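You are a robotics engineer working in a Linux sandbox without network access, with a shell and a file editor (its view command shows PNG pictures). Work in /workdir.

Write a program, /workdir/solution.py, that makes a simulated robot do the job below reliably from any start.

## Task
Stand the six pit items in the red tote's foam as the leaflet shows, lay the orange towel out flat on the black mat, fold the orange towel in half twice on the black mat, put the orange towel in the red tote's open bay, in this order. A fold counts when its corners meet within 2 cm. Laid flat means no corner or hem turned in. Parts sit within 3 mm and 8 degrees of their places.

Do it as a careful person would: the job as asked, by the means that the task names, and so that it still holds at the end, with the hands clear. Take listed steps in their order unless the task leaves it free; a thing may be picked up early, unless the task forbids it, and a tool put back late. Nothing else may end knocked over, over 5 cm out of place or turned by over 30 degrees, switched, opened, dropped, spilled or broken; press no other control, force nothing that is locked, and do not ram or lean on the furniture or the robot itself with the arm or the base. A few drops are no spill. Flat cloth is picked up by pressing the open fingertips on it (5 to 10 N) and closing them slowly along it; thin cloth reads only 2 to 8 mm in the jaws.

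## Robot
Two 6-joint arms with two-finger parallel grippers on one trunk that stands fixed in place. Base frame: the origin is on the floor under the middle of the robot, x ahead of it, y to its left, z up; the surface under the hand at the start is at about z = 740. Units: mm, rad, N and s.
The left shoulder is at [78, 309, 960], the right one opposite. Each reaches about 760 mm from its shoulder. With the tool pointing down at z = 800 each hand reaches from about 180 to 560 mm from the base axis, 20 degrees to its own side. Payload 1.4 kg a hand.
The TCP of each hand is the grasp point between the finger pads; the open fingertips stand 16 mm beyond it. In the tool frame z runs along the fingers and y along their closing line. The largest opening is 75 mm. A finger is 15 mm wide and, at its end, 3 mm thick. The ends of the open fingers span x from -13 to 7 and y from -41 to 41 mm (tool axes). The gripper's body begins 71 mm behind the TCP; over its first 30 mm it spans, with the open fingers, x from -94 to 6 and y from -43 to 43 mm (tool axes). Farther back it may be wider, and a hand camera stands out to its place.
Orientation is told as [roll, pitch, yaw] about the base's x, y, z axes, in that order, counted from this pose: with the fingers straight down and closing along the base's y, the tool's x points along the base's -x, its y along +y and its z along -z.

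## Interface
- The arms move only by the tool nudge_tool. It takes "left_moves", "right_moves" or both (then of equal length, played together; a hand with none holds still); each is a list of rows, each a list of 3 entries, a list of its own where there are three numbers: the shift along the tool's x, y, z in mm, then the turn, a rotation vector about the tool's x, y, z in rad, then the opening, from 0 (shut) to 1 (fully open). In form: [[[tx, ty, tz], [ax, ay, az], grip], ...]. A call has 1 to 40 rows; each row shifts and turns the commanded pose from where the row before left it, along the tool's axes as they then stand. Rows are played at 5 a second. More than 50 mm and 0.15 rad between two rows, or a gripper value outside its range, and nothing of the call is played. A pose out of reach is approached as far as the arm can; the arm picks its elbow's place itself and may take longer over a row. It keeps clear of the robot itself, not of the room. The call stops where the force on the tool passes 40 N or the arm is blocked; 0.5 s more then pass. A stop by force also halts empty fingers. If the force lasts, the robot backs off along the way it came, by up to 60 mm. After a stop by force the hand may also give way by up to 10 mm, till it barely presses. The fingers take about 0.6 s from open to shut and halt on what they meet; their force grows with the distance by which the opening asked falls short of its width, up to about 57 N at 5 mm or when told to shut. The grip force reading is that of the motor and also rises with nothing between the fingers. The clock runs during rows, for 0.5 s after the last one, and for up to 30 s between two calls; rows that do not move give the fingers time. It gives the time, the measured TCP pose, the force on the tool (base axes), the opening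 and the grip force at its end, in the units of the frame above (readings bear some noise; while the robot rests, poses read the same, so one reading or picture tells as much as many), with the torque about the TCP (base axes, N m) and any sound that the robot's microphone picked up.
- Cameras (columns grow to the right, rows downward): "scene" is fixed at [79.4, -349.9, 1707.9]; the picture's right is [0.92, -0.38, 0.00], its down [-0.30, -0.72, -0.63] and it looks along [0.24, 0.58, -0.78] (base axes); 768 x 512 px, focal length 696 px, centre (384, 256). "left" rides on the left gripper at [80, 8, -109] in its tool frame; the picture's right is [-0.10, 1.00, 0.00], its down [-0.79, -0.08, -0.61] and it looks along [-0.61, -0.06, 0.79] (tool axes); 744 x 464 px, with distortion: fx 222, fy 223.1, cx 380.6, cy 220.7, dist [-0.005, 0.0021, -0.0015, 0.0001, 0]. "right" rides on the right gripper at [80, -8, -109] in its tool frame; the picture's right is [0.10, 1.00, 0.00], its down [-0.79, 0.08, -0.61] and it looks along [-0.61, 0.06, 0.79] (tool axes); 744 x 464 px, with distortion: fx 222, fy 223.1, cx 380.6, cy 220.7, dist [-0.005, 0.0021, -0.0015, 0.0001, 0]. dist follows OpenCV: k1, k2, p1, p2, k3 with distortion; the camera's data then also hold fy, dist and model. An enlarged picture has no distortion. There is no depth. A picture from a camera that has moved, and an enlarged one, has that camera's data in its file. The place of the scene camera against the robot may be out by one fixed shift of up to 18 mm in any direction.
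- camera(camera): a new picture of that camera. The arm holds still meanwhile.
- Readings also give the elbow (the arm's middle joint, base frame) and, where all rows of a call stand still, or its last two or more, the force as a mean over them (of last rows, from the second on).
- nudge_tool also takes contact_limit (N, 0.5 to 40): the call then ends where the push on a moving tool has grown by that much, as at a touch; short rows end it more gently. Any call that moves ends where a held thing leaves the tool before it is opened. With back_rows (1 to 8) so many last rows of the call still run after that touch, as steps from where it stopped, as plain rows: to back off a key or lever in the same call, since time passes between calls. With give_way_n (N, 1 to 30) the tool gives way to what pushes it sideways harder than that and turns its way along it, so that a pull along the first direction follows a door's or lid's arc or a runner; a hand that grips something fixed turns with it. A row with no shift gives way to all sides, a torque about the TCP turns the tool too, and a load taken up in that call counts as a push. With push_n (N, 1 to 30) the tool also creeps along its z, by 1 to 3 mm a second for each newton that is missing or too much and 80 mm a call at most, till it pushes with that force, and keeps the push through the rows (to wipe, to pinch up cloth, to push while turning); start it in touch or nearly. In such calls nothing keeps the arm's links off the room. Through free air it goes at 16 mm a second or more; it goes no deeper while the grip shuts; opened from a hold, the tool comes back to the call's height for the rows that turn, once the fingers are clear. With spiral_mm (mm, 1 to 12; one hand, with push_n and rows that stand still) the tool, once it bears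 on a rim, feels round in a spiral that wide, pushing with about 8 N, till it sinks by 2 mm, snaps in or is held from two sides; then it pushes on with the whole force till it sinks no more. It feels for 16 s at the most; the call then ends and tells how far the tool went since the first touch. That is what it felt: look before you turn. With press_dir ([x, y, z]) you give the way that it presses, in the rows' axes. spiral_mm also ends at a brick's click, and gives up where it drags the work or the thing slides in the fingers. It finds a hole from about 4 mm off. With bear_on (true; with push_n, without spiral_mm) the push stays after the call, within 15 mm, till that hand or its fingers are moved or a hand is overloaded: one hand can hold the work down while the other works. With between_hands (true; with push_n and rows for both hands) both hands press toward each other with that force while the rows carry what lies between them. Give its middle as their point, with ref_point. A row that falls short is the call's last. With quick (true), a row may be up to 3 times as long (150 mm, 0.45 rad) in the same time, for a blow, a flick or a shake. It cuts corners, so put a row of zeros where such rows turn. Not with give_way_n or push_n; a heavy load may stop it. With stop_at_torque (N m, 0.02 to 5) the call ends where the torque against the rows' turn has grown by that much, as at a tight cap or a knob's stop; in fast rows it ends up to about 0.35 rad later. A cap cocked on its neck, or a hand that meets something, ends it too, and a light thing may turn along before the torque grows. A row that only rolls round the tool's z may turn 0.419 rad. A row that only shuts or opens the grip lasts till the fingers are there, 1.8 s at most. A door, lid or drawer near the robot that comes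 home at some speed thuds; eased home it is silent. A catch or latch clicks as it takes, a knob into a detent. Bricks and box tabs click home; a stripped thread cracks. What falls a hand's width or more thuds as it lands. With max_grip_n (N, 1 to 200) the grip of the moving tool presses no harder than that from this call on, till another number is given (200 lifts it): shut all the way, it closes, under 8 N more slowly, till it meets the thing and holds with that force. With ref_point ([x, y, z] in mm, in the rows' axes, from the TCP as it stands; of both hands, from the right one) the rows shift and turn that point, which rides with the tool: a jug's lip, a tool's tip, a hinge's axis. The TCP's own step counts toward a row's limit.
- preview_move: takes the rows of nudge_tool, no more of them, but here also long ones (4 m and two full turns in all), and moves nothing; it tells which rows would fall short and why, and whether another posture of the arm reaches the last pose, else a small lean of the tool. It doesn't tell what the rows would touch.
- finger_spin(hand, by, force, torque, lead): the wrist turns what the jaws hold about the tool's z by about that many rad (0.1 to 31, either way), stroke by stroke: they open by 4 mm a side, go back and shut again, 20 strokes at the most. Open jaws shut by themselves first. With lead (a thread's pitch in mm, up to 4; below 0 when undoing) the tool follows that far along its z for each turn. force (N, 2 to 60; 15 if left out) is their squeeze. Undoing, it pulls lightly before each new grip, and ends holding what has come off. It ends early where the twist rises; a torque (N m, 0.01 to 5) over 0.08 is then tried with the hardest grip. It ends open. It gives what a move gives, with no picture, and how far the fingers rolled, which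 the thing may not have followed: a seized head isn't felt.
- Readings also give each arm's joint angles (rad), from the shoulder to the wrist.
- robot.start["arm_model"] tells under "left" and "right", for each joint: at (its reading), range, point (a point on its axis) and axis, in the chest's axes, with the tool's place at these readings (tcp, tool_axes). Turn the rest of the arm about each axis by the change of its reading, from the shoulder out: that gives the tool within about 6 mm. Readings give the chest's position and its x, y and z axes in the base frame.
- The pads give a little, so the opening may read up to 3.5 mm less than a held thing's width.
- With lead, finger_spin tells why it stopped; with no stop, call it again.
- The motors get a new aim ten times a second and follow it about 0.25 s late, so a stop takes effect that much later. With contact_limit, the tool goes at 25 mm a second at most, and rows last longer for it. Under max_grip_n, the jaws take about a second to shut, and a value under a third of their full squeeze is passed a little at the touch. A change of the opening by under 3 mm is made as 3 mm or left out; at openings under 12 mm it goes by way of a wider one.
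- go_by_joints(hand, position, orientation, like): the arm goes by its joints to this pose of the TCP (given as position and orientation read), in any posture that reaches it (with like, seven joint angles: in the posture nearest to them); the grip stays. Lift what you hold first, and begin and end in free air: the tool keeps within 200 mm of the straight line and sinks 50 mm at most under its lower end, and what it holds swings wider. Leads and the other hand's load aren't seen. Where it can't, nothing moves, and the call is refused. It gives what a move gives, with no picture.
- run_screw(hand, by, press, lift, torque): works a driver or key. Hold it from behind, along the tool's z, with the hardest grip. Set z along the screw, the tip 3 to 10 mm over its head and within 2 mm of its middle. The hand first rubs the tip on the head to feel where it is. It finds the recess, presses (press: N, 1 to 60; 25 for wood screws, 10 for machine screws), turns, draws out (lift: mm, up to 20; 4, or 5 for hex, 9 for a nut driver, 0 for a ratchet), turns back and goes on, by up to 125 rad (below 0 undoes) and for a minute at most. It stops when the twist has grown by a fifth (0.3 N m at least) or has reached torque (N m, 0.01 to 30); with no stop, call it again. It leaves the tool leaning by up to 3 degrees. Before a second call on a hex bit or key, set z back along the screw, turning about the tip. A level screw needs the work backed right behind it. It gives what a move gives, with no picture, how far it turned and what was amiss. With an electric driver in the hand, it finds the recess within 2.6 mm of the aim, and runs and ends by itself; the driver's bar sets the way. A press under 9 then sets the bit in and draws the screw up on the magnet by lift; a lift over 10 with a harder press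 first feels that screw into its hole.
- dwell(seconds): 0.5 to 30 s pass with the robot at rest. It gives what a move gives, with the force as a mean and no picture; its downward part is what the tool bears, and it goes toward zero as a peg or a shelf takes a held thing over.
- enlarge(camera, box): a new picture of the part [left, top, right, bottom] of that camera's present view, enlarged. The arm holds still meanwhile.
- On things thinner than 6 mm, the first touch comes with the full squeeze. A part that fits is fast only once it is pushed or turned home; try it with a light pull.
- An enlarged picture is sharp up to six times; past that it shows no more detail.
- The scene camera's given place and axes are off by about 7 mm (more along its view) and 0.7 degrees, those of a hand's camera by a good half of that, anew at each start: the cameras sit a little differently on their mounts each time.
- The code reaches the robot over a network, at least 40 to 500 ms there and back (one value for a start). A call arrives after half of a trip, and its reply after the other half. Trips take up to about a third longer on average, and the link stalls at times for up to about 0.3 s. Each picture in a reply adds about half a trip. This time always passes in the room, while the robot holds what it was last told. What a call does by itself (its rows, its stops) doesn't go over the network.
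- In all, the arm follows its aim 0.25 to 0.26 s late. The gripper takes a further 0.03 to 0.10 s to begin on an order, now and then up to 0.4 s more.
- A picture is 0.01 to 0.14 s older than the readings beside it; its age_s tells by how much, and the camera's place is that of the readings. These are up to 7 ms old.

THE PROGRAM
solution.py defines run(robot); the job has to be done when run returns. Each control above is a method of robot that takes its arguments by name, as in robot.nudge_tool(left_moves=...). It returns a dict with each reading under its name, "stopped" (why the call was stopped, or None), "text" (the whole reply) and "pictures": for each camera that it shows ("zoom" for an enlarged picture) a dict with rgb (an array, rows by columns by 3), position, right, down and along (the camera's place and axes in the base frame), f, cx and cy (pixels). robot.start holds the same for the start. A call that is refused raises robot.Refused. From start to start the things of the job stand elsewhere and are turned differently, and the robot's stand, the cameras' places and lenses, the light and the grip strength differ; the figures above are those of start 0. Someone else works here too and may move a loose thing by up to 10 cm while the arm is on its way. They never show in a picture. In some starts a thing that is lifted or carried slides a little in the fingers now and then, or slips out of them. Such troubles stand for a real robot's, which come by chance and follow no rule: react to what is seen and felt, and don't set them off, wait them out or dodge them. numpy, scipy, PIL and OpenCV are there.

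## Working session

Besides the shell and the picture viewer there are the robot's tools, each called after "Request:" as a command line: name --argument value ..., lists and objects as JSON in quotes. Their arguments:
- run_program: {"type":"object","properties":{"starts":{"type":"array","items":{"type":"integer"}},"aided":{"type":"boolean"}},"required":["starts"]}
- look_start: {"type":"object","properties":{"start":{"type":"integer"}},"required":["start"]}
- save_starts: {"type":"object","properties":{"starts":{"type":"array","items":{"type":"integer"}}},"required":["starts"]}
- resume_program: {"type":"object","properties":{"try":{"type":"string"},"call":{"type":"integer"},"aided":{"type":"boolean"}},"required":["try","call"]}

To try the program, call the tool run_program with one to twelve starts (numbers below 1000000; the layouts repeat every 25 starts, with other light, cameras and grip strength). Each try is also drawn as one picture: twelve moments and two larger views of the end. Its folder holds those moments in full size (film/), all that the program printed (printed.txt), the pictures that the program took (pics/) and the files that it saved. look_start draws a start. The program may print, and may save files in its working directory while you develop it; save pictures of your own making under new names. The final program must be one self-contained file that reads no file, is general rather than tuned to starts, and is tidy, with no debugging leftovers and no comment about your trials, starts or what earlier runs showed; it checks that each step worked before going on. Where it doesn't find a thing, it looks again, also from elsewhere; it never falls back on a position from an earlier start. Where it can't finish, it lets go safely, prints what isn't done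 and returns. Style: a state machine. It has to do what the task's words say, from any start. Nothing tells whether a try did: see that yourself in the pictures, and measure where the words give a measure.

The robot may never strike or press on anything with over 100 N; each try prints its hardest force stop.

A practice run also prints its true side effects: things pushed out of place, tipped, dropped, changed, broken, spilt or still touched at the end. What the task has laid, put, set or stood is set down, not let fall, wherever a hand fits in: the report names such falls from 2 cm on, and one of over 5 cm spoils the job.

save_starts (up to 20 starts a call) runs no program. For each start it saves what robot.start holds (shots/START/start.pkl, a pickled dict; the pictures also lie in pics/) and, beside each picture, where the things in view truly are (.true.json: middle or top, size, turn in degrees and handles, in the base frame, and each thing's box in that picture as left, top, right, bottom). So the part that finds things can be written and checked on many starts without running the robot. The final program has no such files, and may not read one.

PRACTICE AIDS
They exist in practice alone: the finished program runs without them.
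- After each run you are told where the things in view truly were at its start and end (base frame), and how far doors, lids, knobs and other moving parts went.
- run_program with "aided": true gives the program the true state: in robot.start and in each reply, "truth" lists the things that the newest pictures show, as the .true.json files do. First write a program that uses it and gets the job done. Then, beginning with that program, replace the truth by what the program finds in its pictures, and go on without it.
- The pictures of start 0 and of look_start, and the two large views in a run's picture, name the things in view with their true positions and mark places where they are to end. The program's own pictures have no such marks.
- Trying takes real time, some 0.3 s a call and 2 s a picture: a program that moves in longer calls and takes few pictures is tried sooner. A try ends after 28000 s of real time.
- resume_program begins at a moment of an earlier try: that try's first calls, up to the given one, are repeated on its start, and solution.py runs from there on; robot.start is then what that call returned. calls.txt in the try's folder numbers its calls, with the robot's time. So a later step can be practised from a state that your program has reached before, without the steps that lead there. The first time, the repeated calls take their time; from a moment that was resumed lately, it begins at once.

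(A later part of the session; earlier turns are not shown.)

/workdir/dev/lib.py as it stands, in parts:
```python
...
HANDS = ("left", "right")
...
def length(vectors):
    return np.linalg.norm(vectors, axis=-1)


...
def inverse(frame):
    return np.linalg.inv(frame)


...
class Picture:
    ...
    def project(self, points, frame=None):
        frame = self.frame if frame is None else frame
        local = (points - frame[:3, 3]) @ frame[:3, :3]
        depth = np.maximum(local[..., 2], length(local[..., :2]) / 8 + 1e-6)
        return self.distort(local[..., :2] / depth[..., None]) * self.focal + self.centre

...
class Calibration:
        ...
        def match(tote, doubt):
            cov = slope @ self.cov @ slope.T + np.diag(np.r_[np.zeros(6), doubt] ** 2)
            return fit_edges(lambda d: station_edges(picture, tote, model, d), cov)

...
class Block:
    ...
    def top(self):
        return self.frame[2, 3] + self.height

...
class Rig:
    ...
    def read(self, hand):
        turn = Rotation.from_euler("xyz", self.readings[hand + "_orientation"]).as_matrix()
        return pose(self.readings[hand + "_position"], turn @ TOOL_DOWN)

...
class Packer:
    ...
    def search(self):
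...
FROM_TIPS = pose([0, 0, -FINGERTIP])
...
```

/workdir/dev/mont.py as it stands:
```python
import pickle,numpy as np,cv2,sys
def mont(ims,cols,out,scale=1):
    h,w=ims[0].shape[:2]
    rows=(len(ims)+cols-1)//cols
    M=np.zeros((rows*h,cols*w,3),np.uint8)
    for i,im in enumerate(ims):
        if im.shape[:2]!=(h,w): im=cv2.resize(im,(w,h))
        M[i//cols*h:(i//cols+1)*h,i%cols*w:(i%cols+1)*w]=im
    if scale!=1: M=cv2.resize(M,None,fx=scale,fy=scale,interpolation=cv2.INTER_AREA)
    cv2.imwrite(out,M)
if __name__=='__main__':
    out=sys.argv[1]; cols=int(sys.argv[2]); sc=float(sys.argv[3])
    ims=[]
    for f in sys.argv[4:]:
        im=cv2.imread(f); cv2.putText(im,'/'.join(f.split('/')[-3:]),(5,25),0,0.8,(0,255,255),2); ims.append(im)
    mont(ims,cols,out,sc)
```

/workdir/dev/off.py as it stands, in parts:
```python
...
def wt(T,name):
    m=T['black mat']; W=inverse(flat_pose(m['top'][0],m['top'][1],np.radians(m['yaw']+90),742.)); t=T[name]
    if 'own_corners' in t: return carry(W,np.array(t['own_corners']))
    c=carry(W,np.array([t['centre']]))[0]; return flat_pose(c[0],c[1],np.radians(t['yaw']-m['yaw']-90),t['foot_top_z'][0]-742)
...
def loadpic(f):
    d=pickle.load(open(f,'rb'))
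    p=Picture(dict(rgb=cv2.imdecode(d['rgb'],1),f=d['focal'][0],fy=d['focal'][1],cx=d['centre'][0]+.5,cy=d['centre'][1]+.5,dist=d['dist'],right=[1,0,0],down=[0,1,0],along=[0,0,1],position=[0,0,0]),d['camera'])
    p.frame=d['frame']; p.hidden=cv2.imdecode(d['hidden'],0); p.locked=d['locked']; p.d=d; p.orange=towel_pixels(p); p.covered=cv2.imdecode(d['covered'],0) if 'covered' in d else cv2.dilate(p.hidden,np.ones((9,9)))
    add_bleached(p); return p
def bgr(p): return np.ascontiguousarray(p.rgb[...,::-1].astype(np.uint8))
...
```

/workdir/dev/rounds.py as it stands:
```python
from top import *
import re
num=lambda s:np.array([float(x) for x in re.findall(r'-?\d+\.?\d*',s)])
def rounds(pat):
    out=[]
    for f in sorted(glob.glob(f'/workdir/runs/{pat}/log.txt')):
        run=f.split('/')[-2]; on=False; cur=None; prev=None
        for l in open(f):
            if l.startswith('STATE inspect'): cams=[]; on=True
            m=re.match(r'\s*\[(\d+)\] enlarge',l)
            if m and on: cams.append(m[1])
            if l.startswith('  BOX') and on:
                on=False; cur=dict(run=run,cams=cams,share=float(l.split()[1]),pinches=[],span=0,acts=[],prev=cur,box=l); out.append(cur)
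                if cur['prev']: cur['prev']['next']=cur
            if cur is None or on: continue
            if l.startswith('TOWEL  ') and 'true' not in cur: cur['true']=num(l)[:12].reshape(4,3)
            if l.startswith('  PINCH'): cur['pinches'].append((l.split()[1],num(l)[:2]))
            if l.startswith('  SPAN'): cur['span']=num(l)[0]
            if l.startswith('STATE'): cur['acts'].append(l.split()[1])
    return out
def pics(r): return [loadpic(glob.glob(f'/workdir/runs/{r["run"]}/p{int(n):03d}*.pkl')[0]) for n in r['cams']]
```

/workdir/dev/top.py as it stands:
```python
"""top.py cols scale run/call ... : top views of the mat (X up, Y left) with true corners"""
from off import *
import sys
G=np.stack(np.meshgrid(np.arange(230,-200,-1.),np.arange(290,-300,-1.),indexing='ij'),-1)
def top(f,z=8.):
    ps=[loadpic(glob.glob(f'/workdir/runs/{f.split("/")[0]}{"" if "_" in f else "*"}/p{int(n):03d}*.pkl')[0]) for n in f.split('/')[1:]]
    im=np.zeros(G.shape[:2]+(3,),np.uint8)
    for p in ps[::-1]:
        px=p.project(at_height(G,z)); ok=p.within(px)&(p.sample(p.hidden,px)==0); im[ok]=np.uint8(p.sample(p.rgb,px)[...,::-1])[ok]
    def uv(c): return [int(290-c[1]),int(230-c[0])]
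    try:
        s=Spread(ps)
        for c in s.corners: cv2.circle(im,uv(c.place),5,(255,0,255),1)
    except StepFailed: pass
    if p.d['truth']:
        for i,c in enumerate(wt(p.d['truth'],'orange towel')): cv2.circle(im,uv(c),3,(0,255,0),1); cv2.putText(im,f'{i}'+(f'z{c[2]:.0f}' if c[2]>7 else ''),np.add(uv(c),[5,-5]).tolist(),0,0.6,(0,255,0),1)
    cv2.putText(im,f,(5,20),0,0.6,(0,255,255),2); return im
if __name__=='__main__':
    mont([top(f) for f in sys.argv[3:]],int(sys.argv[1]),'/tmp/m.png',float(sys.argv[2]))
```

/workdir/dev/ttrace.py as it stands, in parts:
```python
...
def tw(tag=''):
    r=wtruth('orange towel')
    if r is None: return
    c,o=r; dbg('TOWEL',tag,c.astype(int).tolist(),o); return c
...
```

```bash
cd /workdir/dev; python3 seq.py 7 0.42 087_start140 087_start125 2>&1 | tail -3
```

```text
(no output)
```

View /tmp/m.png

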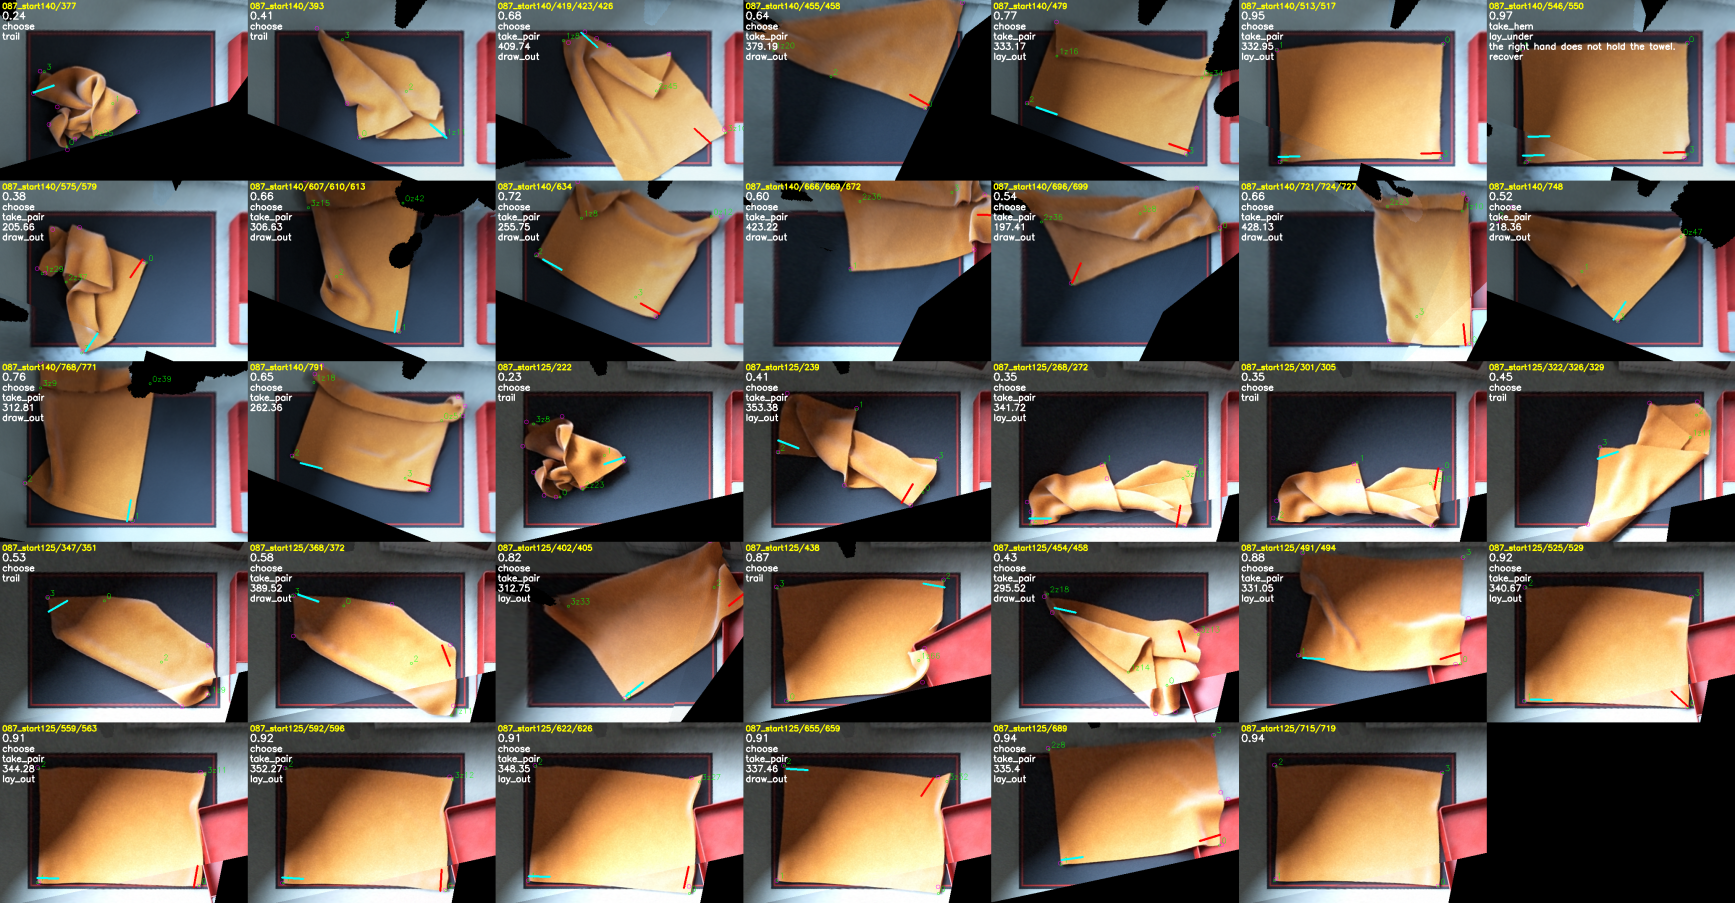

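```bash
cd /workdir/dev; cat > t_hang.py <<'E'
import re,glob,sys,numpy as np
rows=[]
for f in sorted(glob.glob('/workdir/runs/08[47]*/log.txt')):
    L=open(f).read().split('\n'); run=f.split('/')[3]; np_=0; pend=None; cam=0
    for l in L:
        m=re.match(r'\s*\[(\d+)\] camera camera=scene',l)
        if m: cam=int(m[1])
        if l.startswith('STATE take_pair'): np_=0; pend=None
        if l.startswith('  PINCH'): np_+=1
        if l.startswith('  SPAN'): span=float(l.split()[1])
        if l.startswith('TOWEL stretched'):
            c=np.array(eval(l[16:l.index(']]')+2])); pend=[run,cam,np_,span,c,None]
        if l.startswith(('STATE draw_out','STATE lay_out')) and pend: pend[5]=l.split()[1]
        if l.startswith('Setback'): pend=None
        if l.startswith('  BOX') and pend: box=l
        if l.startswith('TOWEL  [') and pend:
            c2=np.array(eval(l[7:l.index(']]')+2])); rows.append(pend+[c2,box]); pend=None
for run,cam,n,span,c,st,c2,box in sorted(rows,key=lambda r:(r[2],r[3])):
    o=np.argsort(-c[:,2]); top,low=o[:2],o[2:]
    if c[top,2].min()<385: continue
    if (top[0]-top[1])%2==0: continue
    low=low[np.argsort(-c[low,1])]
    print(run[2:3],run[9:],cam,n,int(span),st[:4],'low',c[low].tolist(),'w',int(np.linalg.norm(c[low[0]]-c[low[1]])),'->',int(np.linalg.norm(c2[low[0]]-c2[low[1]])),box.split()[1])
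E
python3 t_hang.py | sed 's/, /,/g' | grep draw | cut -c1-110
```

```text
7 129 476 1 196 draw low [[-8,161,69],[-58,-105,42]] w 272 -> 275 0.87
7 140 713 1 197 draw low [[51,34,72],[1,-126,54]] w 168 -> 142 0.66
4 104 493 1 202 draw low [[-41,150,96],[15,-50,153]] w 215 -> 226 0.68
4 107 279 1 202 draw low [[4,115,62],[1,13,98]] w 108 -> 114 0.60
4 114 316 1 205 draw low [[-7,-12,65],[-76,-122,43]] w 131 -> 160 0.69
7 126 310 1 206 draw low [[20,169,83],[-30,-99,98]] w 273 -> 278 0.76
4 115 475 1 215 draw low [[17,180,105],[-37,-76,61]] w 265 -> 274 0.85
4 100 404 1 216 draw low [[-1,154,64],[-68,-103,42]] w 266 -> 273 0.87
7 140 760 1 218 draw low [[22,196,125],[-41,-59,69]] w 268 -> 270 0.76
4 115 428 1 220 draw low [[-60,211,129],[-23,-50,62]] w 271 -> 276 0.87
4 102 415 1 224 draw low [[-8,158,85],[-35,-110,52]] w 271 -> 277 0.87
4 115 331 1 227 draw low [[-3,183,97],[-57,-70,48]] w 263 -> 279 0.93
4 109 464 1 229 draw low [[-196,163,123],[-27,-31,60]] w 264 -> 278 0.84
4 107 324 1 230 draw low [[-34,147,74],[-33,-124,57]] w 271 -> 278 0.85
4 121 516 1 232 draw low [[-14,163,69],[-69,-105,47]] w 274 -> 255 0.89
4 102 461 1 233 draw low [[-60,149,88],[-18,-112,67]] w 265 -> 273 0.87
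4 102 319 1 233 draw low [[7,133,76],[-24,-136,85]] w 270 -> 278 0.85
7 145 476 1 239 draw low [[-127,129,50],[43,-83,42]] w 271 -> 277 0.97
7 129 303 1 241 draw low [[6,115,281],[37,22,252]] w 102 -> 132 0.31
4 107 348 1 283 draw low [[-15,190,180],[-20,-31,237]] w 228 -> 230 0.65
4 115 553 1 294 draw low [[33,99,192],[-22,-176,168]] w 281 -> 335 0.82
4 102 486 1 297 draw low [[7,89,176],[-76,-169,185]] w 271 -> 364 0.88
4 109 770 1 304 draw low [[-158,156,182],[65,-30,187]] w 290 -> 296 0.77
7 140 625 1 306 draw low [[-23,207,235],[-6,-33,224]] w 240 -> 257 0.72
4 104 544 1 309 draw low [[-18,183,215],[-27,-34,294]] w 231 -> 261 0.55
7 140 782 1 312 draw low [[-24,194,209],[36,-60,235]] w 262 -> 272 0.65
7 145 330 1 321 draw low [[-29,-1,251],[148,-79,194]] w 201 -> 206 0.56
7 126 333 1 324 draw low [[-24,198,177],[-5,-37,254]] w 248 -> 244 0.68
7 129 499 1 336 draw low [[-24,196,200],[-60,-187,215]] w 384 -> 393 0.74
4 109 490 1 337 draw low [[-163,118,143],[18,-28,212]] w 242 -> 268 0.78
4 100 428 1 345 draw low [[-25,197,200],[25,-173,194]] w 373 -> 393 0.78
7 138 712 2 168 draw low [[-107,44,403],[-74,-79,253]] w 196 -> 198 0.35
4 120 338 2 196 draw low [[-64,55,392],[78,-124,186]] w 307 -> 352 0.36
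4 113 353 2 204 draw low [[-110,95,64],[58,-123,69]] w 275 -> 268 0.80
7 140 599 2 205 draw low [[21,178,136],[-23,-78,65]] w 269 -> 199 0.66
4 115 527 2 211 draw low [[-17,138,94],[-37,-132,81]] w 271 -> 250 0.81
4 109 743 2 216 draw low [[-110,114,60],[76,-83,75]] w 271 -> 270 0.86
4 102 369 2 219 draw low [[-8,141,95],[-10,-130,84]] w 271 -> 276 0.85
4 121 376 2 240 draw low [[-15,131,185],[-28,-187,196]] w 318 -> 267 0.48
4 113 498 2 243 draw low [[-107,80,44],[45,-142,72]] w 270 -> 277 0.96
7 140 658 2 255 draw low [[-28,132,196],[25,-155,219]] w 292 -> 349 0.60
4 104 591 2 261 draw low [[-16,81,222],[-48,-163,170]] w 251 -> 290 0.60
7 142 631 2 273 draw low [[-23,145,223],[4,-80,253]] w 228 -> 226 0.59
7 129 359 2 274 draw low [[-14,-122,258],[-97,-167,373]] w 148 -> 88 0.41
7 129 638 2 280 draw low [[-54,-98,161],[-48,-178,383]] w 236 -> 204 0.55
7 125 482 2 295 draw low [[-35,159,226],[-37,-183,179]] w 345 -> 385 0.88
7 138 369 2 310 draw low [[-194,54,170],[107,-149,203]] w 364 -> 395 0.81
7 138 466 2 312 draw low [[25,-29,374],[110,-117,190]] w 220 -> 224 0.63
4 107 489 2 314 draw low [[42,-6,281],[-71,-107,318]] w 156 -> 176 0.36
4 106 349 2 319 draw low [[-215,112,184],[71,-150,179]] w 387 -> 396 0.93
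4 106 664 2 321 draw low [[-198,105,228],[93,-120,188]] w 370 -> 395 0.80
7 129 224 2 328 draw low [[-54,-101,166],[-46,-170,387]] w 231 -> 270 0.60
4 112 269 2 328 draw low [[-2,122,312],[-109,-127,175]] w 303 -> 392 0.82
4 106 412 2 328 draw low [[-192,155,206],[73,-135,161]] w 395 -> 397 0.82
7 145 449 2 330 draw low [[-163,107,167],[76,-182,206]] w 377 -> 389 0.96
4 102 521 2 331 draw low [[-23,206,249],[-33,-158,197]] w 367 -> 393 0.75
4 109 525 2 340 draw low [[-209,123,185],[74,-134,147]] w 384 -> 394 0.96
4 104 224 2 347 draw low [[-21,-163,325],[-47,-193,239]] w 94 -> 93 0.53
7 129 434 2 386 draw low [[-19,-119,199],[-46,-213,412]] w 234 -> 103 0.84
4 107 584 2 400 draw low [[-30,157,188],[-33,-227,257]] w 390 -> 396 0.72
```

```bash
cd /workdir/dev; cat > t_h2.py <<'E'
from off import *
ims=[]
for a in sys.argv[1:]:
    run,n=a.split(':'); f=glob.glob(f'/workdir/runs/08{run[0]}_start{run[1:]}/p{int(n):03d}_*.pkl')[0]; p=loadpic(f); d=p.d
    c=wt(d['truth'],'orange towel'); s=a
    for h in HANDS:
        T=d['tools'][h]; tip=(T@inverse(FROM_TIPS))[:3,3]; k=c[length(c-tip).argmin()]-tip
        s+=f" | {h[0]} y{T[:3,1].round(1)} z{T[:3,2].round(1)} corner {k.round()}"
    print(s.replace('  ',' '))
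    u=p.project(np.array([[-40.,0,300]]))[0]; im=bgr(p); M=np.array([[2.,0,250-2*u[0]],[0,2,200-2*u[1]]]); o=cv2.warpAffine(im,M,(500,400),flags=cv2.INTER_CUBIC)
    for v in p.project(c): cv2.circle(o,np.int32(M@[*v,1]).tolist(),4,(0,255,0),1)
    cv2.putText(o,a,(5,22),0,0.7,(0,255,255),2); ims.append(o)
mont(ims,4,'/tmp/m.png',0.8)
E
python3 t_h2.py 4107:348 4115:553 4102:486 7140:625 4104:544 7140:782 7126:333 7129:499 4100:428 4109:490 4109:770 4102:521
```

```text
4107:348 | l y[ 0.8 -0.5 0.4] z[ 0.5 -0. -0.9] corner [ -2. -10. -5.] | r y[-0.9 0.5 -0. ] z[ 0.4 0.7 -0.7] corner [-2. 9. -6.]
4115:553 | l y[-0.8 -0.2 -0.6] z[ 0.6 0. -0.8] corner [ 3. -14. -3.] | r y[-0.5 -0.6 -0.7] z[-0.2 0.8 -0.5] corner [-6. 3. -2.]
4102:486 | l y[-0.7 -0.5 -0.4] z[ 0.6 -0.2 -0.8] corner [-8. -8. -8.] | r y[-0.5 -0.5 -0.7] z[-0.  0.8 -0.6] corner [-22.  9. -18.]
7140:625 | l y[0. 1. 0.2] z[ 0.6 0.1 -0.8] corner [-7. -1. -5.] | r y[0.6 0.5 0.7] z[ 0.6 0.3 -0.7] corner [-12. 10. -1.]
4104:544 | l y[-0.1 1.  0. ] z[ 0.7 0.1 -0.7] corner [ 8. -1. -0.] | r y[0.2 0.4 0.9] z[ 0.9 0.3 -0.4] corner [-30.  6.  4.]
7140:782 | l y[0. 1. 0.] z[ 0.7 0. -0.7] corner [-12. -1. -4.] | r y[-0.5 0.8 0.3] z[ 0.5 0.5 -0.7] corner [-10.  0.  0.]
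7126:333 | l y[ 0.8 -0.1 0.6] z[ 0.6 -0.3 -0.8] corner [ 3.  3. -14.] | r y[0.8 0.2 0.6] z[ 0.5 0.2 -0.8] corner [-5. 13. -0.]
7129:499 | l y[0. 0.9 0.3] z[ 0.5 0.3 -0.8] corner [-6. 1. -4.] | r y[0.2 0.5 0.9] z[ 0.9 0.3 -0.3] corner [-17.  1.  2.]
4100:428 | l y[-0.1 0.9 0.5] z[ 0.4 0.5 -0.8] corner [-6. 1. -5.] | r y[-0.4 0.8 0.4] z[ 0.7 0.6 -0.4] corner [ -8.  8. -10.]
4109:490 | l y[0.9 0. 0.4] z[ 0.3 0.5 -0.8] corner [ -1. -12.  8.] | r y[0.8 0.5 0.4] z[-0.  0.6 -0.8] corner [ 2. -3. -2.]
4109:770 | l y[0.8 0.1 0.6] z[ 0.6 -0. -0.8] corner [ -1. -19.  6.] | r y[0.4 0.6 0.7] z[ 0.5 0.4 -0.7] corner [-15.  7.  1.]
4102:521 | l y[ 0.1 1. -0. ] z[ 0.7 -0.1 -0.7] corner [-20. 12. -9.] | r y[-0.1 0.9 0.5] z[ 0.5 0.5 -0.7] corner [-12.  5. -5.]
```

View /tmp/m.png

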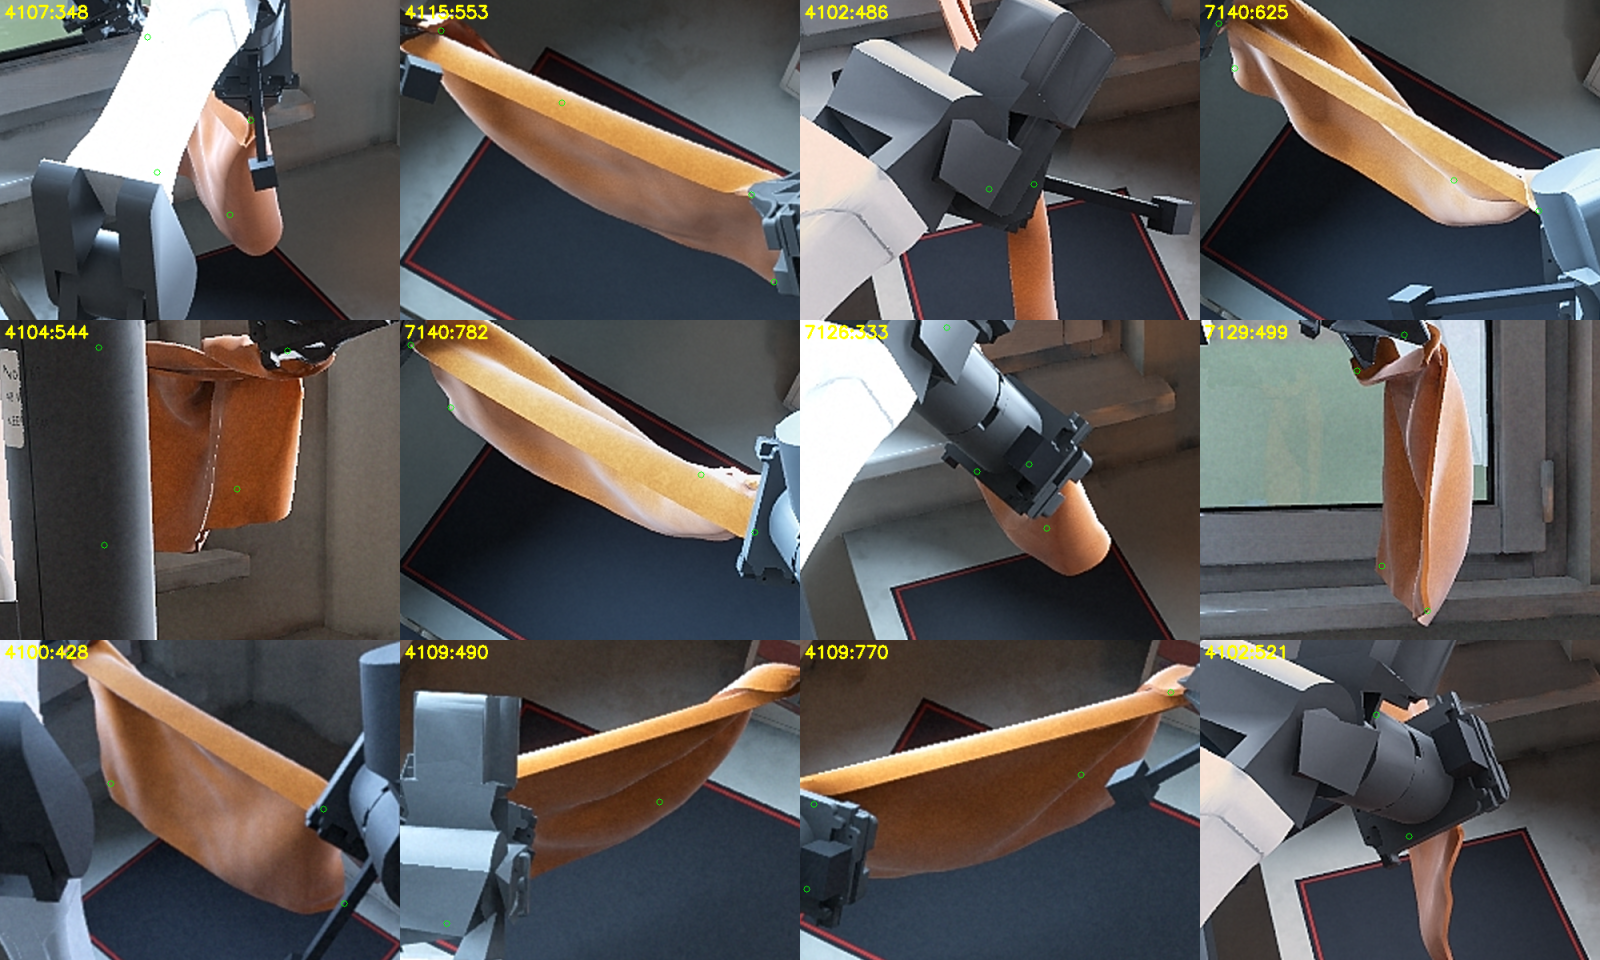

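```bash
cd /workdir/dev; cat t_ch2.py top.py
```

```text
from rounds import *
ims=[]; t0=time.time()
for r in rounds('084*'):
    if not r['prev'] or 'true' not in r or r['prev']['span']<200: continue
    ps=pics(r); rig,_=rig_at(r['run']+'/'+r['cams'][-1]); seat_all(rig); F=Folder(rig); F.begin(); S=F.spreader; S.spread=s=Spread(ps)
    if s.is_neat(0): continue
    S.held=min(DEPTHS,key=lambda l:abs(l-75-r['prev']['span']))
    L=open(f'/workdir/runs/{r["run"]}/log.txt').read(); L=L[:L.index(r['box'])]; lay=[l for l in L.split('\n') if l.startswith('  LAY')]
    if not lay: continue
    at=num(lay[-1]).reshape(-1,3)[2::3,:2]; T=r['true'][:,:2]
    S.let_go=[Corner(T[length(T-a).argmin()],0,doubt=0.4) for a in at if length(T-a).min()<70]
    for h in HANDS:
        tp=F.cloth.tips(h)
        if 1<rig.width(h)<25 and tp[2]<70:
            rig.load[h]=NO_POINTS; S.kept[h]=Corner(T[length(T-tp[:2]).argmin()],0,doubt=0.4)
    t=time.time(); st=S.choose(); t=time.time()-t
    im=top('/'.join([r['run']]+r['cams'])); uv=lambda c:[int(290-c[1]),int(230-c[0])]
    cs=list(S.corners.values())
    for c in cs: cv2.circle(im,uv(c.place),14,(255,255,255),2)
    txt=f'held {S.held:.0f}'
    if len(cs)==2: cv2.line(im,uv(cs[0].place),uv(cs[1].place),(255,255,255),1); txt+=f' hem {s.hem_share(*cs):.2f} d{cs[0].doubt:.1f} {cs[1].doubt:.1f} w{S.width:.0f}'
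    cv2.putText(im,txt,(5,420),0,0.9,(255,255,255),2); ims.append(im)
    if len(ims)==36: break
print(len(ims),time.time()-t0); mont(ims,6,'/tmp/m.png',0.52)
"""top.py cols scale run/call ... : top views of the mat (X up, Y left) with true corners"""
from off import *
import sys
G=np.stack(np.meshgrid(np.arange(230,-200,-1.),np.arange(290,-300,-1.),indexing='ij'),-1)
def top(f,z=8.):
    ps=[loadpic(glob.glob(f'/workdir/runs/{f.split("/")[0]}{"" if "_" in f else "*"}/p{int(n):03d}*.pkl')[0]) for n in f.split('/')[1:]]
    im=np.zeros(G.shape[:2]+(3,),np.uint8)
    for p in ps[::-1]:
        px=p.project(at_height(G,z)); ok=p.within(px)&(p.sample(p.hidden,px)==0); im[ok]=np.uint8(p.sample(p.rgb,px)[...,::-1])[ok]
    def uv(c): return [int(290-c[1]),int(230-c[0])]
    try:
        s=Spread(ps)
        for c in s.corners: cv2.circle(im,uv(c.place),5,(255,0,255),1)
    except StepFailed: pass
    if p.d['truth']:
        for i,c in enumerate(wt(p.d['truth'],'orange towel')): cv2.circle(im,uv(c),3,(0,255,0),1); cv2.putText(im,f'{i}'+(f'z{c[2]:.0f}' if c[2]>7 else ''),np.add(uv(c),[5,-5]).tolist(),0,0.6,(0,255,0),1)
    cv2.putText(im,f,(5,20),0,0.6,(0,255,255),2); return im
if __name__=='__main__':
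    mont([top(f) for f in sys.argv[3:]],int(sys.argv[1]),'/tmp/m.png',float(sys.argv[2]))
```

```bash
cd /workdir/dev; cat rounds.py; cat > t_dg.py <<'E'
from rounds import *
ims=[]
for pat in ('084*','087*'):
  for r in rounds(pat):
    if not r['prev'] or 'true' not in r or r['prev']['span']<372: continue
    im=top('/'.join([r['run']]+r['cams']))
    cv2.putText(im,f"{r['prev']['span']:.0f}>{r.get('span',0):.0f}",(5,420),0,1,(255,255,255),2)
    for h,c in r.get('pinch',{}).items() if isinstance(r.get('pinch'),dict) else []: pass
    ims.append(im)
print(len(ims)); mont(ims[:36],6,'/tmp/m.png',0.5)
E
python3 t_dg.py
```

```text
from top import *
import re
num=lambda s:np.array([float(x) for x in re.findall(r'-?\d+\.?\d*',s)])
def rounds(pat):
    out=[]
    for f in sorted(glob.glob(f'/workdir/runs/{pat}/log.txt')):
        run=f.split('/')[-2]; on=False; cur=None; prev=None
        for l in open(f):
            if l.startswith('STATE inspect'): cams=[]; on=True
            m=re.match(r'\s*\[(\d+)\] enlarge',l)
            if m and on: cams.append(m[1])
            if l.startswith('  BOX') and on:
                on=False; cur=dict(run=run,cams=cams,share=float(l.split()[1]),pinches=[],span=0,acts=[],prev=cur,box=l); out.append(cur)
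                if cur['prev']: cur['prev']['next']=cur
            if cur is None or on: continue
            if l.startswith('TOWEL  ') and 'true' not in cur: cur['true']=num(l)[:12].reshape(4,3)
            if l.startswith('  PINCH'): cur['pinches'].append((l.split()[1],num(l)[:2]))
            if l.startswith('  SPAN'): cur['span']=num(l)[0]
            if l.startswith('STATE'): cur['acts'].append(l.split()[1])
    return out
def pics(r): return [loadpic(glob.glob(f'/workdir/runs/{r["run"]}/p{int(n):03d}*.pkl')[0]) for n in r['cams']]
36
```

View /tmp/m.png

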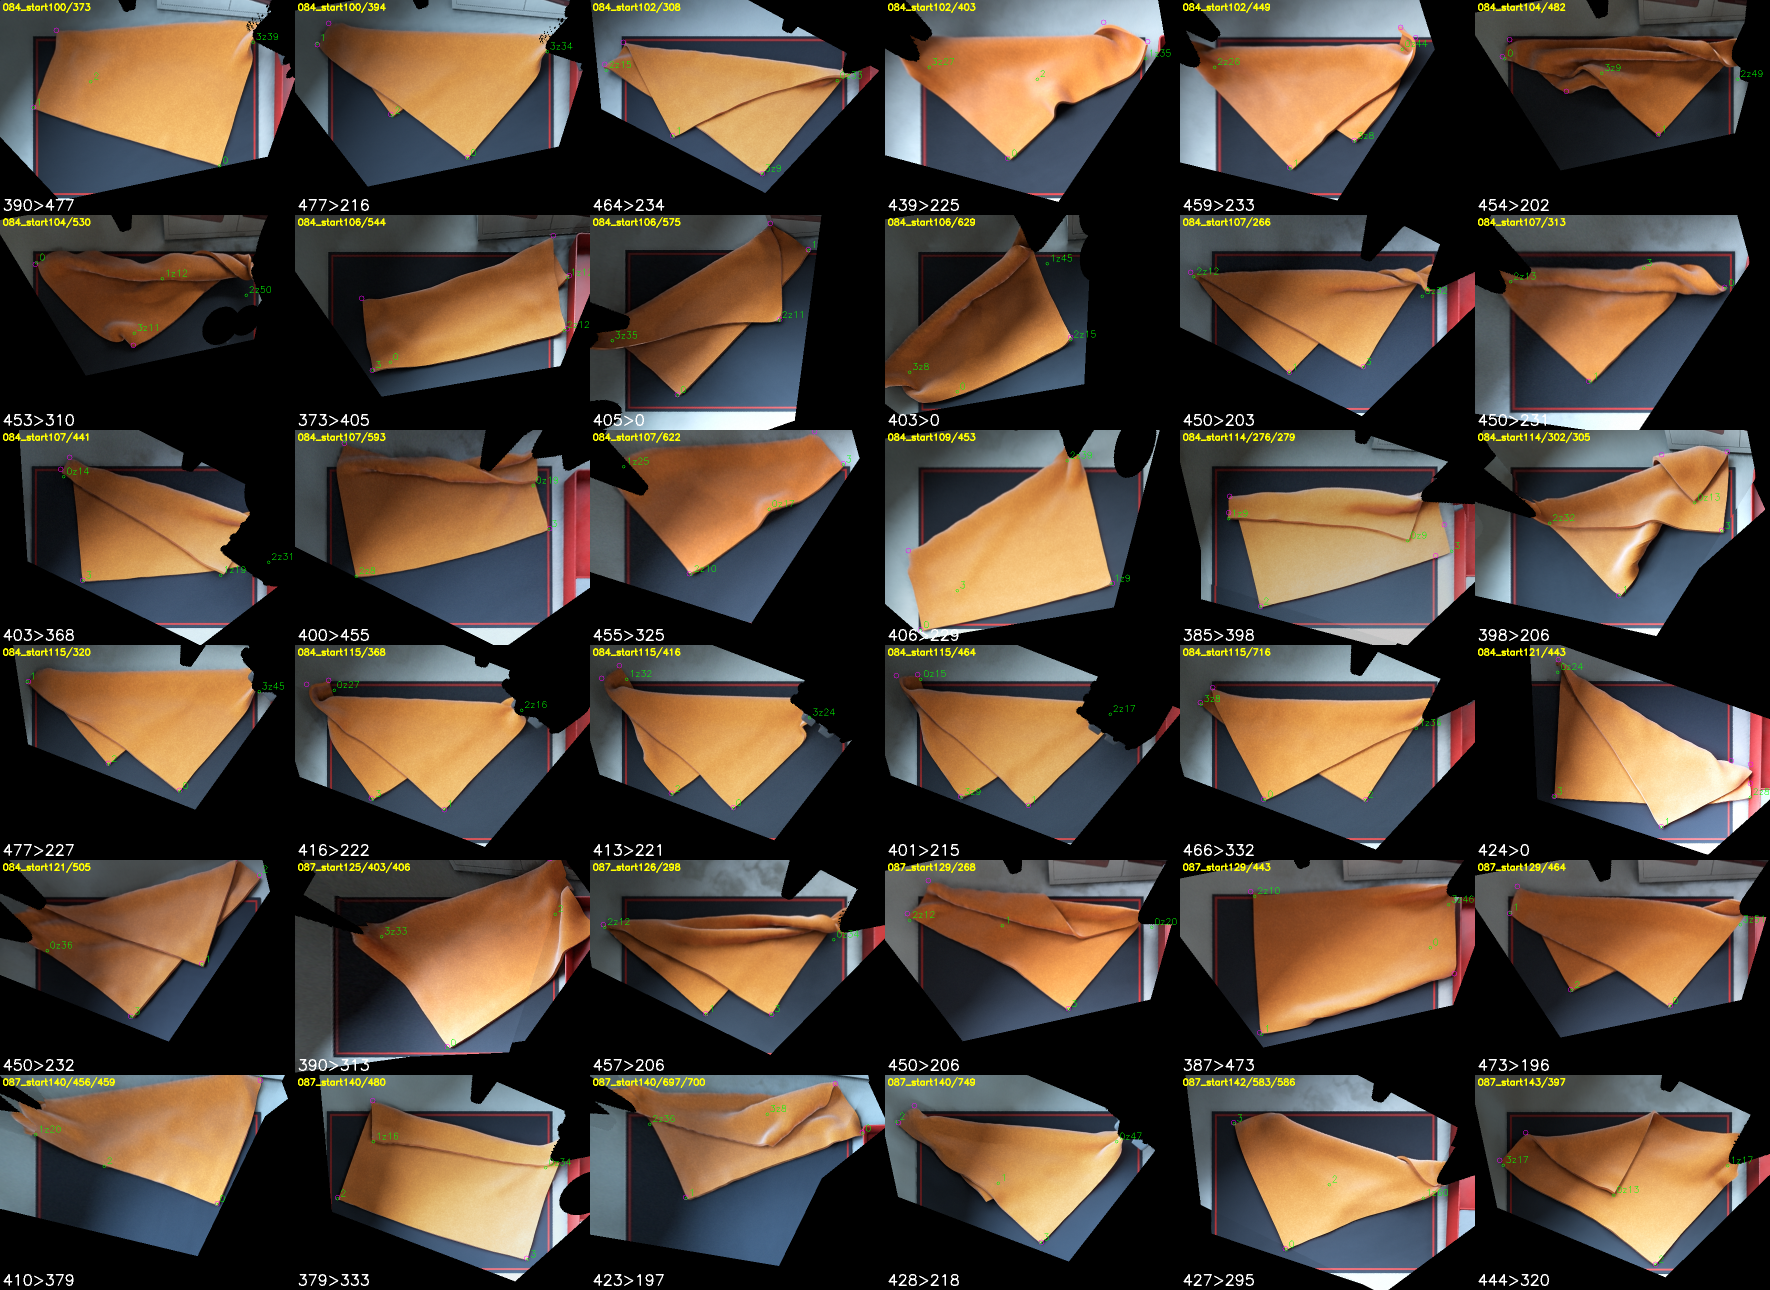

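```bash
cd /workdir/dev; cat > t_w.py <<'E'
import re,glob,numpy as np
A=[];B=[];C=[]
for f in sorted(glob.glob('/workdir/runs/08[147]*/log.txt')):
    st=''
    for l in open(f):
        if l.startswith('STATE'): st=l.split()[1]
        if l.startswith('  PINCH') and st in('take_pair','trail','take_hem'):
            w=float(re.search(r'width (\S+)',l)[1]); t=[eval(x) for x in re.findall(r'\[-?\d+, -?\d+, -?\d+\]',l.split('true')[1])]
            near=any(np.hypot(*c[:2])<42 and c[2]>14 for c in t)
            (C if st=='take_hem' else A if near else B).append(w)
for X in(C,A,B): print(len(X),np.histogram(X,[0,3,3.5,4,4.5,5,5.5,6,6.5,7,8,10,50])[0])
E
python3 t_w.py; for r in 138 145; do grep -B7 "fell short" ../runs/087_start$r/log.txt | cut -c1-330; done
```

```text
60 [ 0  2 11 30  6  1  2  2  2  2  0  0]
403 [  6  13  94 167  26  18  24  17   9  20   7   2]
148 [ 6  5 13 26 14  8  3 11  8 36 14  3]
  [388] camera camera=right t=None real=2.0  
     fix right 80 1.00 d [-0.1 -0.1 -0.1] [ 0.5 -0.5 -0. ] sd [0.7 0.4 0.6] tote [  18.99 -379.7     0.  ]
  [389] nudge_tool rx4 p[335.1, -141.2, 778.3] F[1.3, -0.2, 1.4] w52.0 g0.0  t=592.6 real=3.0  
  [390] nudge_tool rx2 p[332.6, -142.7, 772.8] F[0.7, -1.1, 0.7] w52.0 g0.0  t=593.6 real=1.9  
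  [391] nudge_tool rx27 p[335.4, -143.3, 786.0] F[-0.5, -0.6, -1.1] w3.9 g51.1 max_grip_n=200 t=599.6 real=12.2  
  PINCH right [-139. -170.] closing -77.0 lean -18.0 width 3.9 tips [-137. -169.   35.] true [-13, -2, 33]
  [392] nudge_tool lx18 p[514.8, -4.0, 963.0] F[3.6, -3.8, -2.1] w4.1 g50.8 rx18 p[431.2, -161.6, 983.0] F[-0.4, -1.5, 1.5] w3.9 g50.6 quick=False t=602.3 real=6.6  ['left hand out of reach, approached as far as the arm can: row 8 (row 8: the arm would meet the other arm; short by 18.0 mm and 0.105 rad)', 'right hand out of reac
Setback: the left arm fell short (out of reach).
  [268] camera camera=scene t=None real=35.3  
     fix scene 106 1.00 d [-0.  0. -0.] [0.  0.  0.1] sd [1.2 1.4 2.1] tote [  18.46 -415.71    0.02]
TOWEL stretched [[-144, 44, 418], [38, -25, 119], [76, -100, 91], [23, -71, 399]] 0.15
STATE draw_out   call 268 real 1352
  [269] nudge_tool lx13 p[261.4, -262.6, 1169.5] F[0.7, -5.6, 2.4] w4.3 g50.8 rx13 p[361.5, -417.8, 1171.8] F[-0.2, 1.1, -1.2] w4.2 g51.4 quick=False t=424.6 real=10.7  
  [270] dwell seconds=1.0 t=426.2 real=2.7  
  [271] nudge_tool lx5 p[319.3, -235.1, 1097.2] F[-1.8, 9.4, -4.2] w4.3 g50.6 rx5 p[408.9, -395.7, 1116.2] F[0.4, -0.5, 0.3] w4.2 g51.0 quick=True t=427.6 real=4.6  ['right hand out of reach, approached as far as the arm can: row 2 (row 2: the arm would meet the other arm; short by 40.0 mm and 0.087 rad)']
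Setback: the left arm fell short (out of reach).
--
  [357] camera camera=scene t=None real=1.6  
     fix scene 137 1.00 d [0. 0. 0.] [ 0. -0.  0.] sd [1.1 1.2 2.1] tote [  18.41 -415.74    0.02]
TOWEL stretched [[-131, 64, 400], [58, 25, 183], [52, -112, 232], [1, -46, 292]] 0.16
STATE draw_out   call 357 real 1805
  [358] nudge_tool lx15 p[276.6, -282.9, 1148.6] F[1.6, -3.4, 1.5] w3.8 g51.0 rx15 p[447.5, -469.2, 1143.4] F[1.8, 0.1, 1.0] w3.8 g51.0 quick=False t=594.9 real=14.9  
  [359] dwell seconds=1.0 t=596.5 real=8.7  
  [360] nudge_tool lx5 p[310.5, -252.0, 1103.1] F[-2.0, 7.0, -3.4] w3.6 g50.8 rx5 p[490.6, -422.7, 1085.9] F[2.7, 0.8, 0.6] w3.8 g50.8 quick=True t=597.8 real=3.5  ['left hand out of reach, approached as far as the arm can: row 2 (row 2: the arm would meet the other arm; short by 26.0 mm and 0.175 rad)', 'right hand out of reach
Setback: the left arm fell short (out of reach).
```

```bash
cd /workdir/dev; sed -n 271p ../runs/087_start145/calls.txt | cut -c1-300; cat harness.py | cut -c1-260; cat e15.py tw.py; grep -h "would meet" ../runs/08[47]*/log.txt | wc -l;  grep -c "would meet the other" ../runs/08[47]*/log.txt | grep -v ":0" | cut -d/ -f3- | tr '\n' ' '; grep -oh "the arm would [a-z ']*\|row [0-9]*: [a-z '][a-z ']*" ../runs/08[47]*/log.txt | sed 's/row [0-9]*: //' | sort | uniq -c
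```

```text
271 427.6 s nudge_tool
import sys, os, time, pickle, traceback, io
class Spy:
    def __init__(s, robot):
        s.r = robot; s.start = robot.start; s.Refused = robot.Refused; s.n = 0; s.truth = {}; s.t0=time.time(); s.rig=None
        s.upd(robot.start); s.log=open('log.txt','w',buffering=1)
    def upd(s, r):
        for t in r.get('truth') or []: s.truth[t['name']] = t
    def __getattr__(s, name):
        def f(**k):
            t = time.time(); r = getattr(s.r, name)(**k); s.n += 1; s.upd(r)
            o = f'  [{s.n}] {name} '
            for h in ('left','right'):
                if h+'_moves' in k and name=='nudge_tool':
                    o += f"{h[0]}x{len(k[h+'_moves'])} p{r[h+'_position']} F{r[h+'_wrist_force']} w{r[h+'_gripper_width']} g{r[h+'_grip_force']} "
            o += ' '.join(f'{a}={b}' for a, b in k.items() if not a.endswith('_moves'))
            extra=[l for l in r['text'].split('\n') if not l.startswith(('left_','right_','time_s','chest','taken','enlarged','head pan')) and 'joints allow' not in l and 'stops so far' not in l and l!=r['stopped']]
            s.log.write(o + f" t={r.get('time_s')} real={time.time()-t:.1f} {r['stopped'] or ''} {extra or ''}\n")
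            return r
        return f
SPY=None
def dbg(*a): SPY.log.write(' '.join(str(np.round(x,2) if isinstance(x,(np.ndarray,float)) else x) for x in a)+'\n')
def keep(name,obj): pickle.dump(obj,open(name+'.pkl','wb'))
def picdump(p): return dict(camera=p.camera,rgb=p.rgb.astype(np.uint8),focal=p.focal,centre=p.centre,dist=p.dist,frame=p.frame,hidden=p.hidden,locked=p.locked)
def wtruth(name):
    if name not in SPY.truth or 'black mat' not in SPY.truth: return None
    m=SPY.truth['black mat']; W=inverse(flat_pose(m['top'][0],m['top'][1],np.radians(m['yaw']+90),742.)); t=SPY.truth[name]
    if 'own_corners' in t: return carry(W,np.array(t['own_corners'])).round(), t['lies_open']
    return carry(W,np.array([t['centre']]))[0].round(1), t['yaw']-m['yaw']-90, t['tilt']
_see=Calibration.see_station
def _see2(self,p,*a,**k):
    f=_see(self,p,*a,**k)
    if SPY and SPY.n: dbg(f'     fix {p.camera} {f.matched} {f.share:.2f} d',np.degrees(f.change[:3]).round(1),f.change[3:6].round(1),'sd',np.sqrt(np.diag(f.cov))[3:6].round(1),'tote',self['tote'].round(2))
    return f
Calibration.see_station=_see2
_reg=Rig.register
def _reg2(self,p,*a,**k):
    _reg(self,p,*a,**k)
    d=picdump(p); d['covered']=cv2.imencode('.png',p.covered)[1]; d['truth']=dict(SPY.truth); d['base']=self.calibration.base
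    d['tools']={h:self.tool(h) for h in HANDS}; d['widths']={h:self.width(h) for h in HANDS}; d['tote']=self.calibration.tote
    d['rgb']=cv2.imencode('.png',d['rgb'])[1]; d['hidden']=cv2.imencode('.png',d['hidden'])[1]
    keep(f'p{SPY.n:03d}_{p.camera}',d)
    return p
Rig.register=_reg2
_init=Rig.__init__
def _init2(self,robot): _init(self,robot); SPY.rig=self
Rig.__init__=_init2
def harness(fn):
    def run(robot):
        global SPY
        np.set_printoptions(suppress=True,linewidth=200)
        SPY = Spy(robot); out=sys.stdout; sys.stdout=SPY.log
        try: fn(SPY)
        except Exception: SPY.log.write(traceback.format_exc()); out.write(traceback.format_exc()[-200:])
        sys.stdout=out; [print(l.strip()[:150]) for l in open('log.txt') if l.startswith(('Setback','Not done','The pit'))]; print('real %.0f s'%(time.time()-SPY.t0))
    return run
@harness
def run(robot):
    F=Folder(prep(robot)); F.spreader.then=None; run_states(F,2); print(F.undone())
LIMIT=1100
def prep(robot):
    rig=Rig(robot); rig.filled=set(ITEMS)
    run_states(Settler(rig),2)
    P=Packer(rig)
    for it in ITEMS.values(): P.note(it,rig.pocket(it))
    for h in HANDS: rig.look(h)
    for it in ITEMS.values(): P.note(it,rig.pocket(it))
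    return rig
def peek(rig,tag): rig.snapshot('scene'); return tw(tag)
def holding(robot):
    rig=prep(robot); F=Folder(rig); S=F.spreader; S.begin(); C=F.cloth
    for h in HANDS:
        if 1<rig.width(h)<25: rig.opening[h]=0; C.take_hold(h,rig.tool(h)@inverse(FROM_TIPS))
    return rig,F,S,C
def shake(rig,offs,n,hands=HANDS):
    offs=np.vstack([np.tile(offs,(n,1)),np.zeros((2,3))]); R=rig.calibration.base[:3,:3]
    r=rig.play({h:shifted(rig.aim[h],(offs*[1,SIDE[h],1])@R) for h in hands},quick=True)
    peek(rig,f'just {r}'); rig.call('dwell',seconds=1.5); peek(rig,f'after {offs[:4].tolist()} w {[rig.width(h) for h in hands]}')
11
084_start104/log.txt:1 087_start138/log.txt:1 087_start145/log.txt:2      41 joint 
      9 the arm can't take that pose from this posture
     25 the arm is stretched
      6 the arm would meet the other arm
      7 the arm would meet the robot's body
```

```bash
cd /workdir/dev; cat ed.py; grep -n "def likeness" -A12 ../src/*.py | cut -c1-190; grep -n "hues" ../src/*.py | cut -c1-170; cat t_sm.py t_sm2.py
```

```text
import glob
class Ed:
    def __init__(s,n): s.f=glob.glob(f'/workdir/src/{n}_*.py')[0] if isinstance(n,int) or n.isdigit() else n; s.s=open(s.f).read()
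    def rep(s,a,b):
        assert s.s.count(a)==1,(s.s.count(a),a); s.s=s.s.replace(a,b); return s.save()
    def span(s,a,z,b):
        assert s.s.count(a)==1,(s.s.count(a),a); i=s.s.index(a); j=s.s.index(z,i+1) if z else len(s.s); s.s=s.s[:i]+b+s.s[j:]; return s.save()
    def before(s,a,b): return s.rep(a,b+a)
    def save(s): open(s.f,'w').write(s.s); return s
../src/35_finding.py:73:def likeness(picture, hues):
../src/35_finding.py-74-    """How much each pixel has the colour, from 0 to 1."""
../src/35_finding.py-75-    hue, saturation, value = cv2.split(cv2.cvtColor(cv2.GaussianBlur(picture.rgb, (0, 0), 0.8), cv2.COLOR_RGB2HSV))
../src/35_finding.py-76-    if not hues:
../src/35_finding.py-77-        mat = picture.project(at_height(np.random.default_rng(0).uniform(-1, 1, (3000, 2)) * MAT_HALF, 0.0))
../src/35_finding.py-78-        mat = picture.sample(value, mat)[picture.shows(mat)]
../src/35_finding.py-79-        dark = np.percentile(mat, 35) if len(mat) > 20 else 50
../src/35_finding.py-80-        return np.float32(np.clip((value * (1 - saturation) - dark) / (20 + 1.2 * dark) - 0.3, 0, 1) * (saturation < 0.4))
../src/35_finding.py-81-    first, last, least = hues
../src/35_finding.py-82-    return np.float32(((hue > first) & (hue < last)) * np.clip((saturation - least) / 0.12 + 0.5, 0, 1)
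../src/35_finding.py-83-                      * np.clip(saturation * value / 10 - 0.8, 0, 1))
../src/35_finding.py-84-
../src/35_finding.py-85-
../src/35_finding.py:20:    hues: tuple         # degrees, then the least saturation; empty for white
../src/35_finding.py:73:def likeness(picture, hues):
../src/35_finding.py:76:    if not hues:
../src/35_finding.py:81:    first, last, least = hues
../src/35_finding.py:176:    colour = likeness(picture, item.hues)
../src/35_finding.py:180:        spots = colour_spots(picture, colour, heights.mean() if item.hues else heights.max() - 2, 30)
../src/35_finding.py:181:        for spot in spots[:3 if item.hues else 8]:
../src/40_items.py:288:        coloured = not item.hues or match_colour(picture, likeness(picture, item.hues), sunk, seat, 2)[0] > 0.06
from off import *
import glob
rig,p=rig_at('081_start93/343'); F=Folder(rig); C=F.cloth
p.orange=towel_pixels(p)
s=Spread([p]); print(s.share,s.is_neat(0),s.handles())
rig,p=rig_at('083_start107/192'); p.orange=towel_pixels(p); s=Spread([p]); print(s.share,s.is_neat(0),len(s.handles()))
F=Folder(rig); C=F.cloth; F.begin(); F.spreader.spread=s; print(F.spreader.choose())
C.poise=lambda *a:0
n=[0]
def play(aims,op=None,**k):
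    n[0]+=1; print(len(aims['left']),op and np.round(op['left'])); rig.readings['left_gripper_width']=[0,30,4][n[0]]
    return 'the held thing left the tool' if n[0]==1 else None
rig.play=play
print(C.pinch_at('left',np.eye(4)))
from off import *
import re
run='084_start100'; L=open(f'/workdir/runs/{run}/log.txt').read(); n=re.search(r'\[(\d+)\] camera',L[L.index('STATE bring_down'):])[1]
rig,p=rig_at(f'{run}/{n}'); F=Folder(rig); C=F.cloth; F.inset=42
for h in HANDS: C.wanted[h]=rig.tool(h)@inverse(FROM_TIPS); C.flaps[h]=np.array([10.,35*SIDE[h],0])
rig.look=lambda h:loadpic(glob.glob(f'/workdir/runs/{run}/p{int(n)+(h=="right"):03d}*.pkl')[0])
def sw(w,*a): print({h:np.round(x) for h,x in w.items()}); return {h:np.eye(4) for h in HANDS}
C.sweep=sw; rig.settle=lambda *a,**k:0; C.release=lambda *a:0
print(F.find_mates(),F.mates); print(F.bring_down())
```

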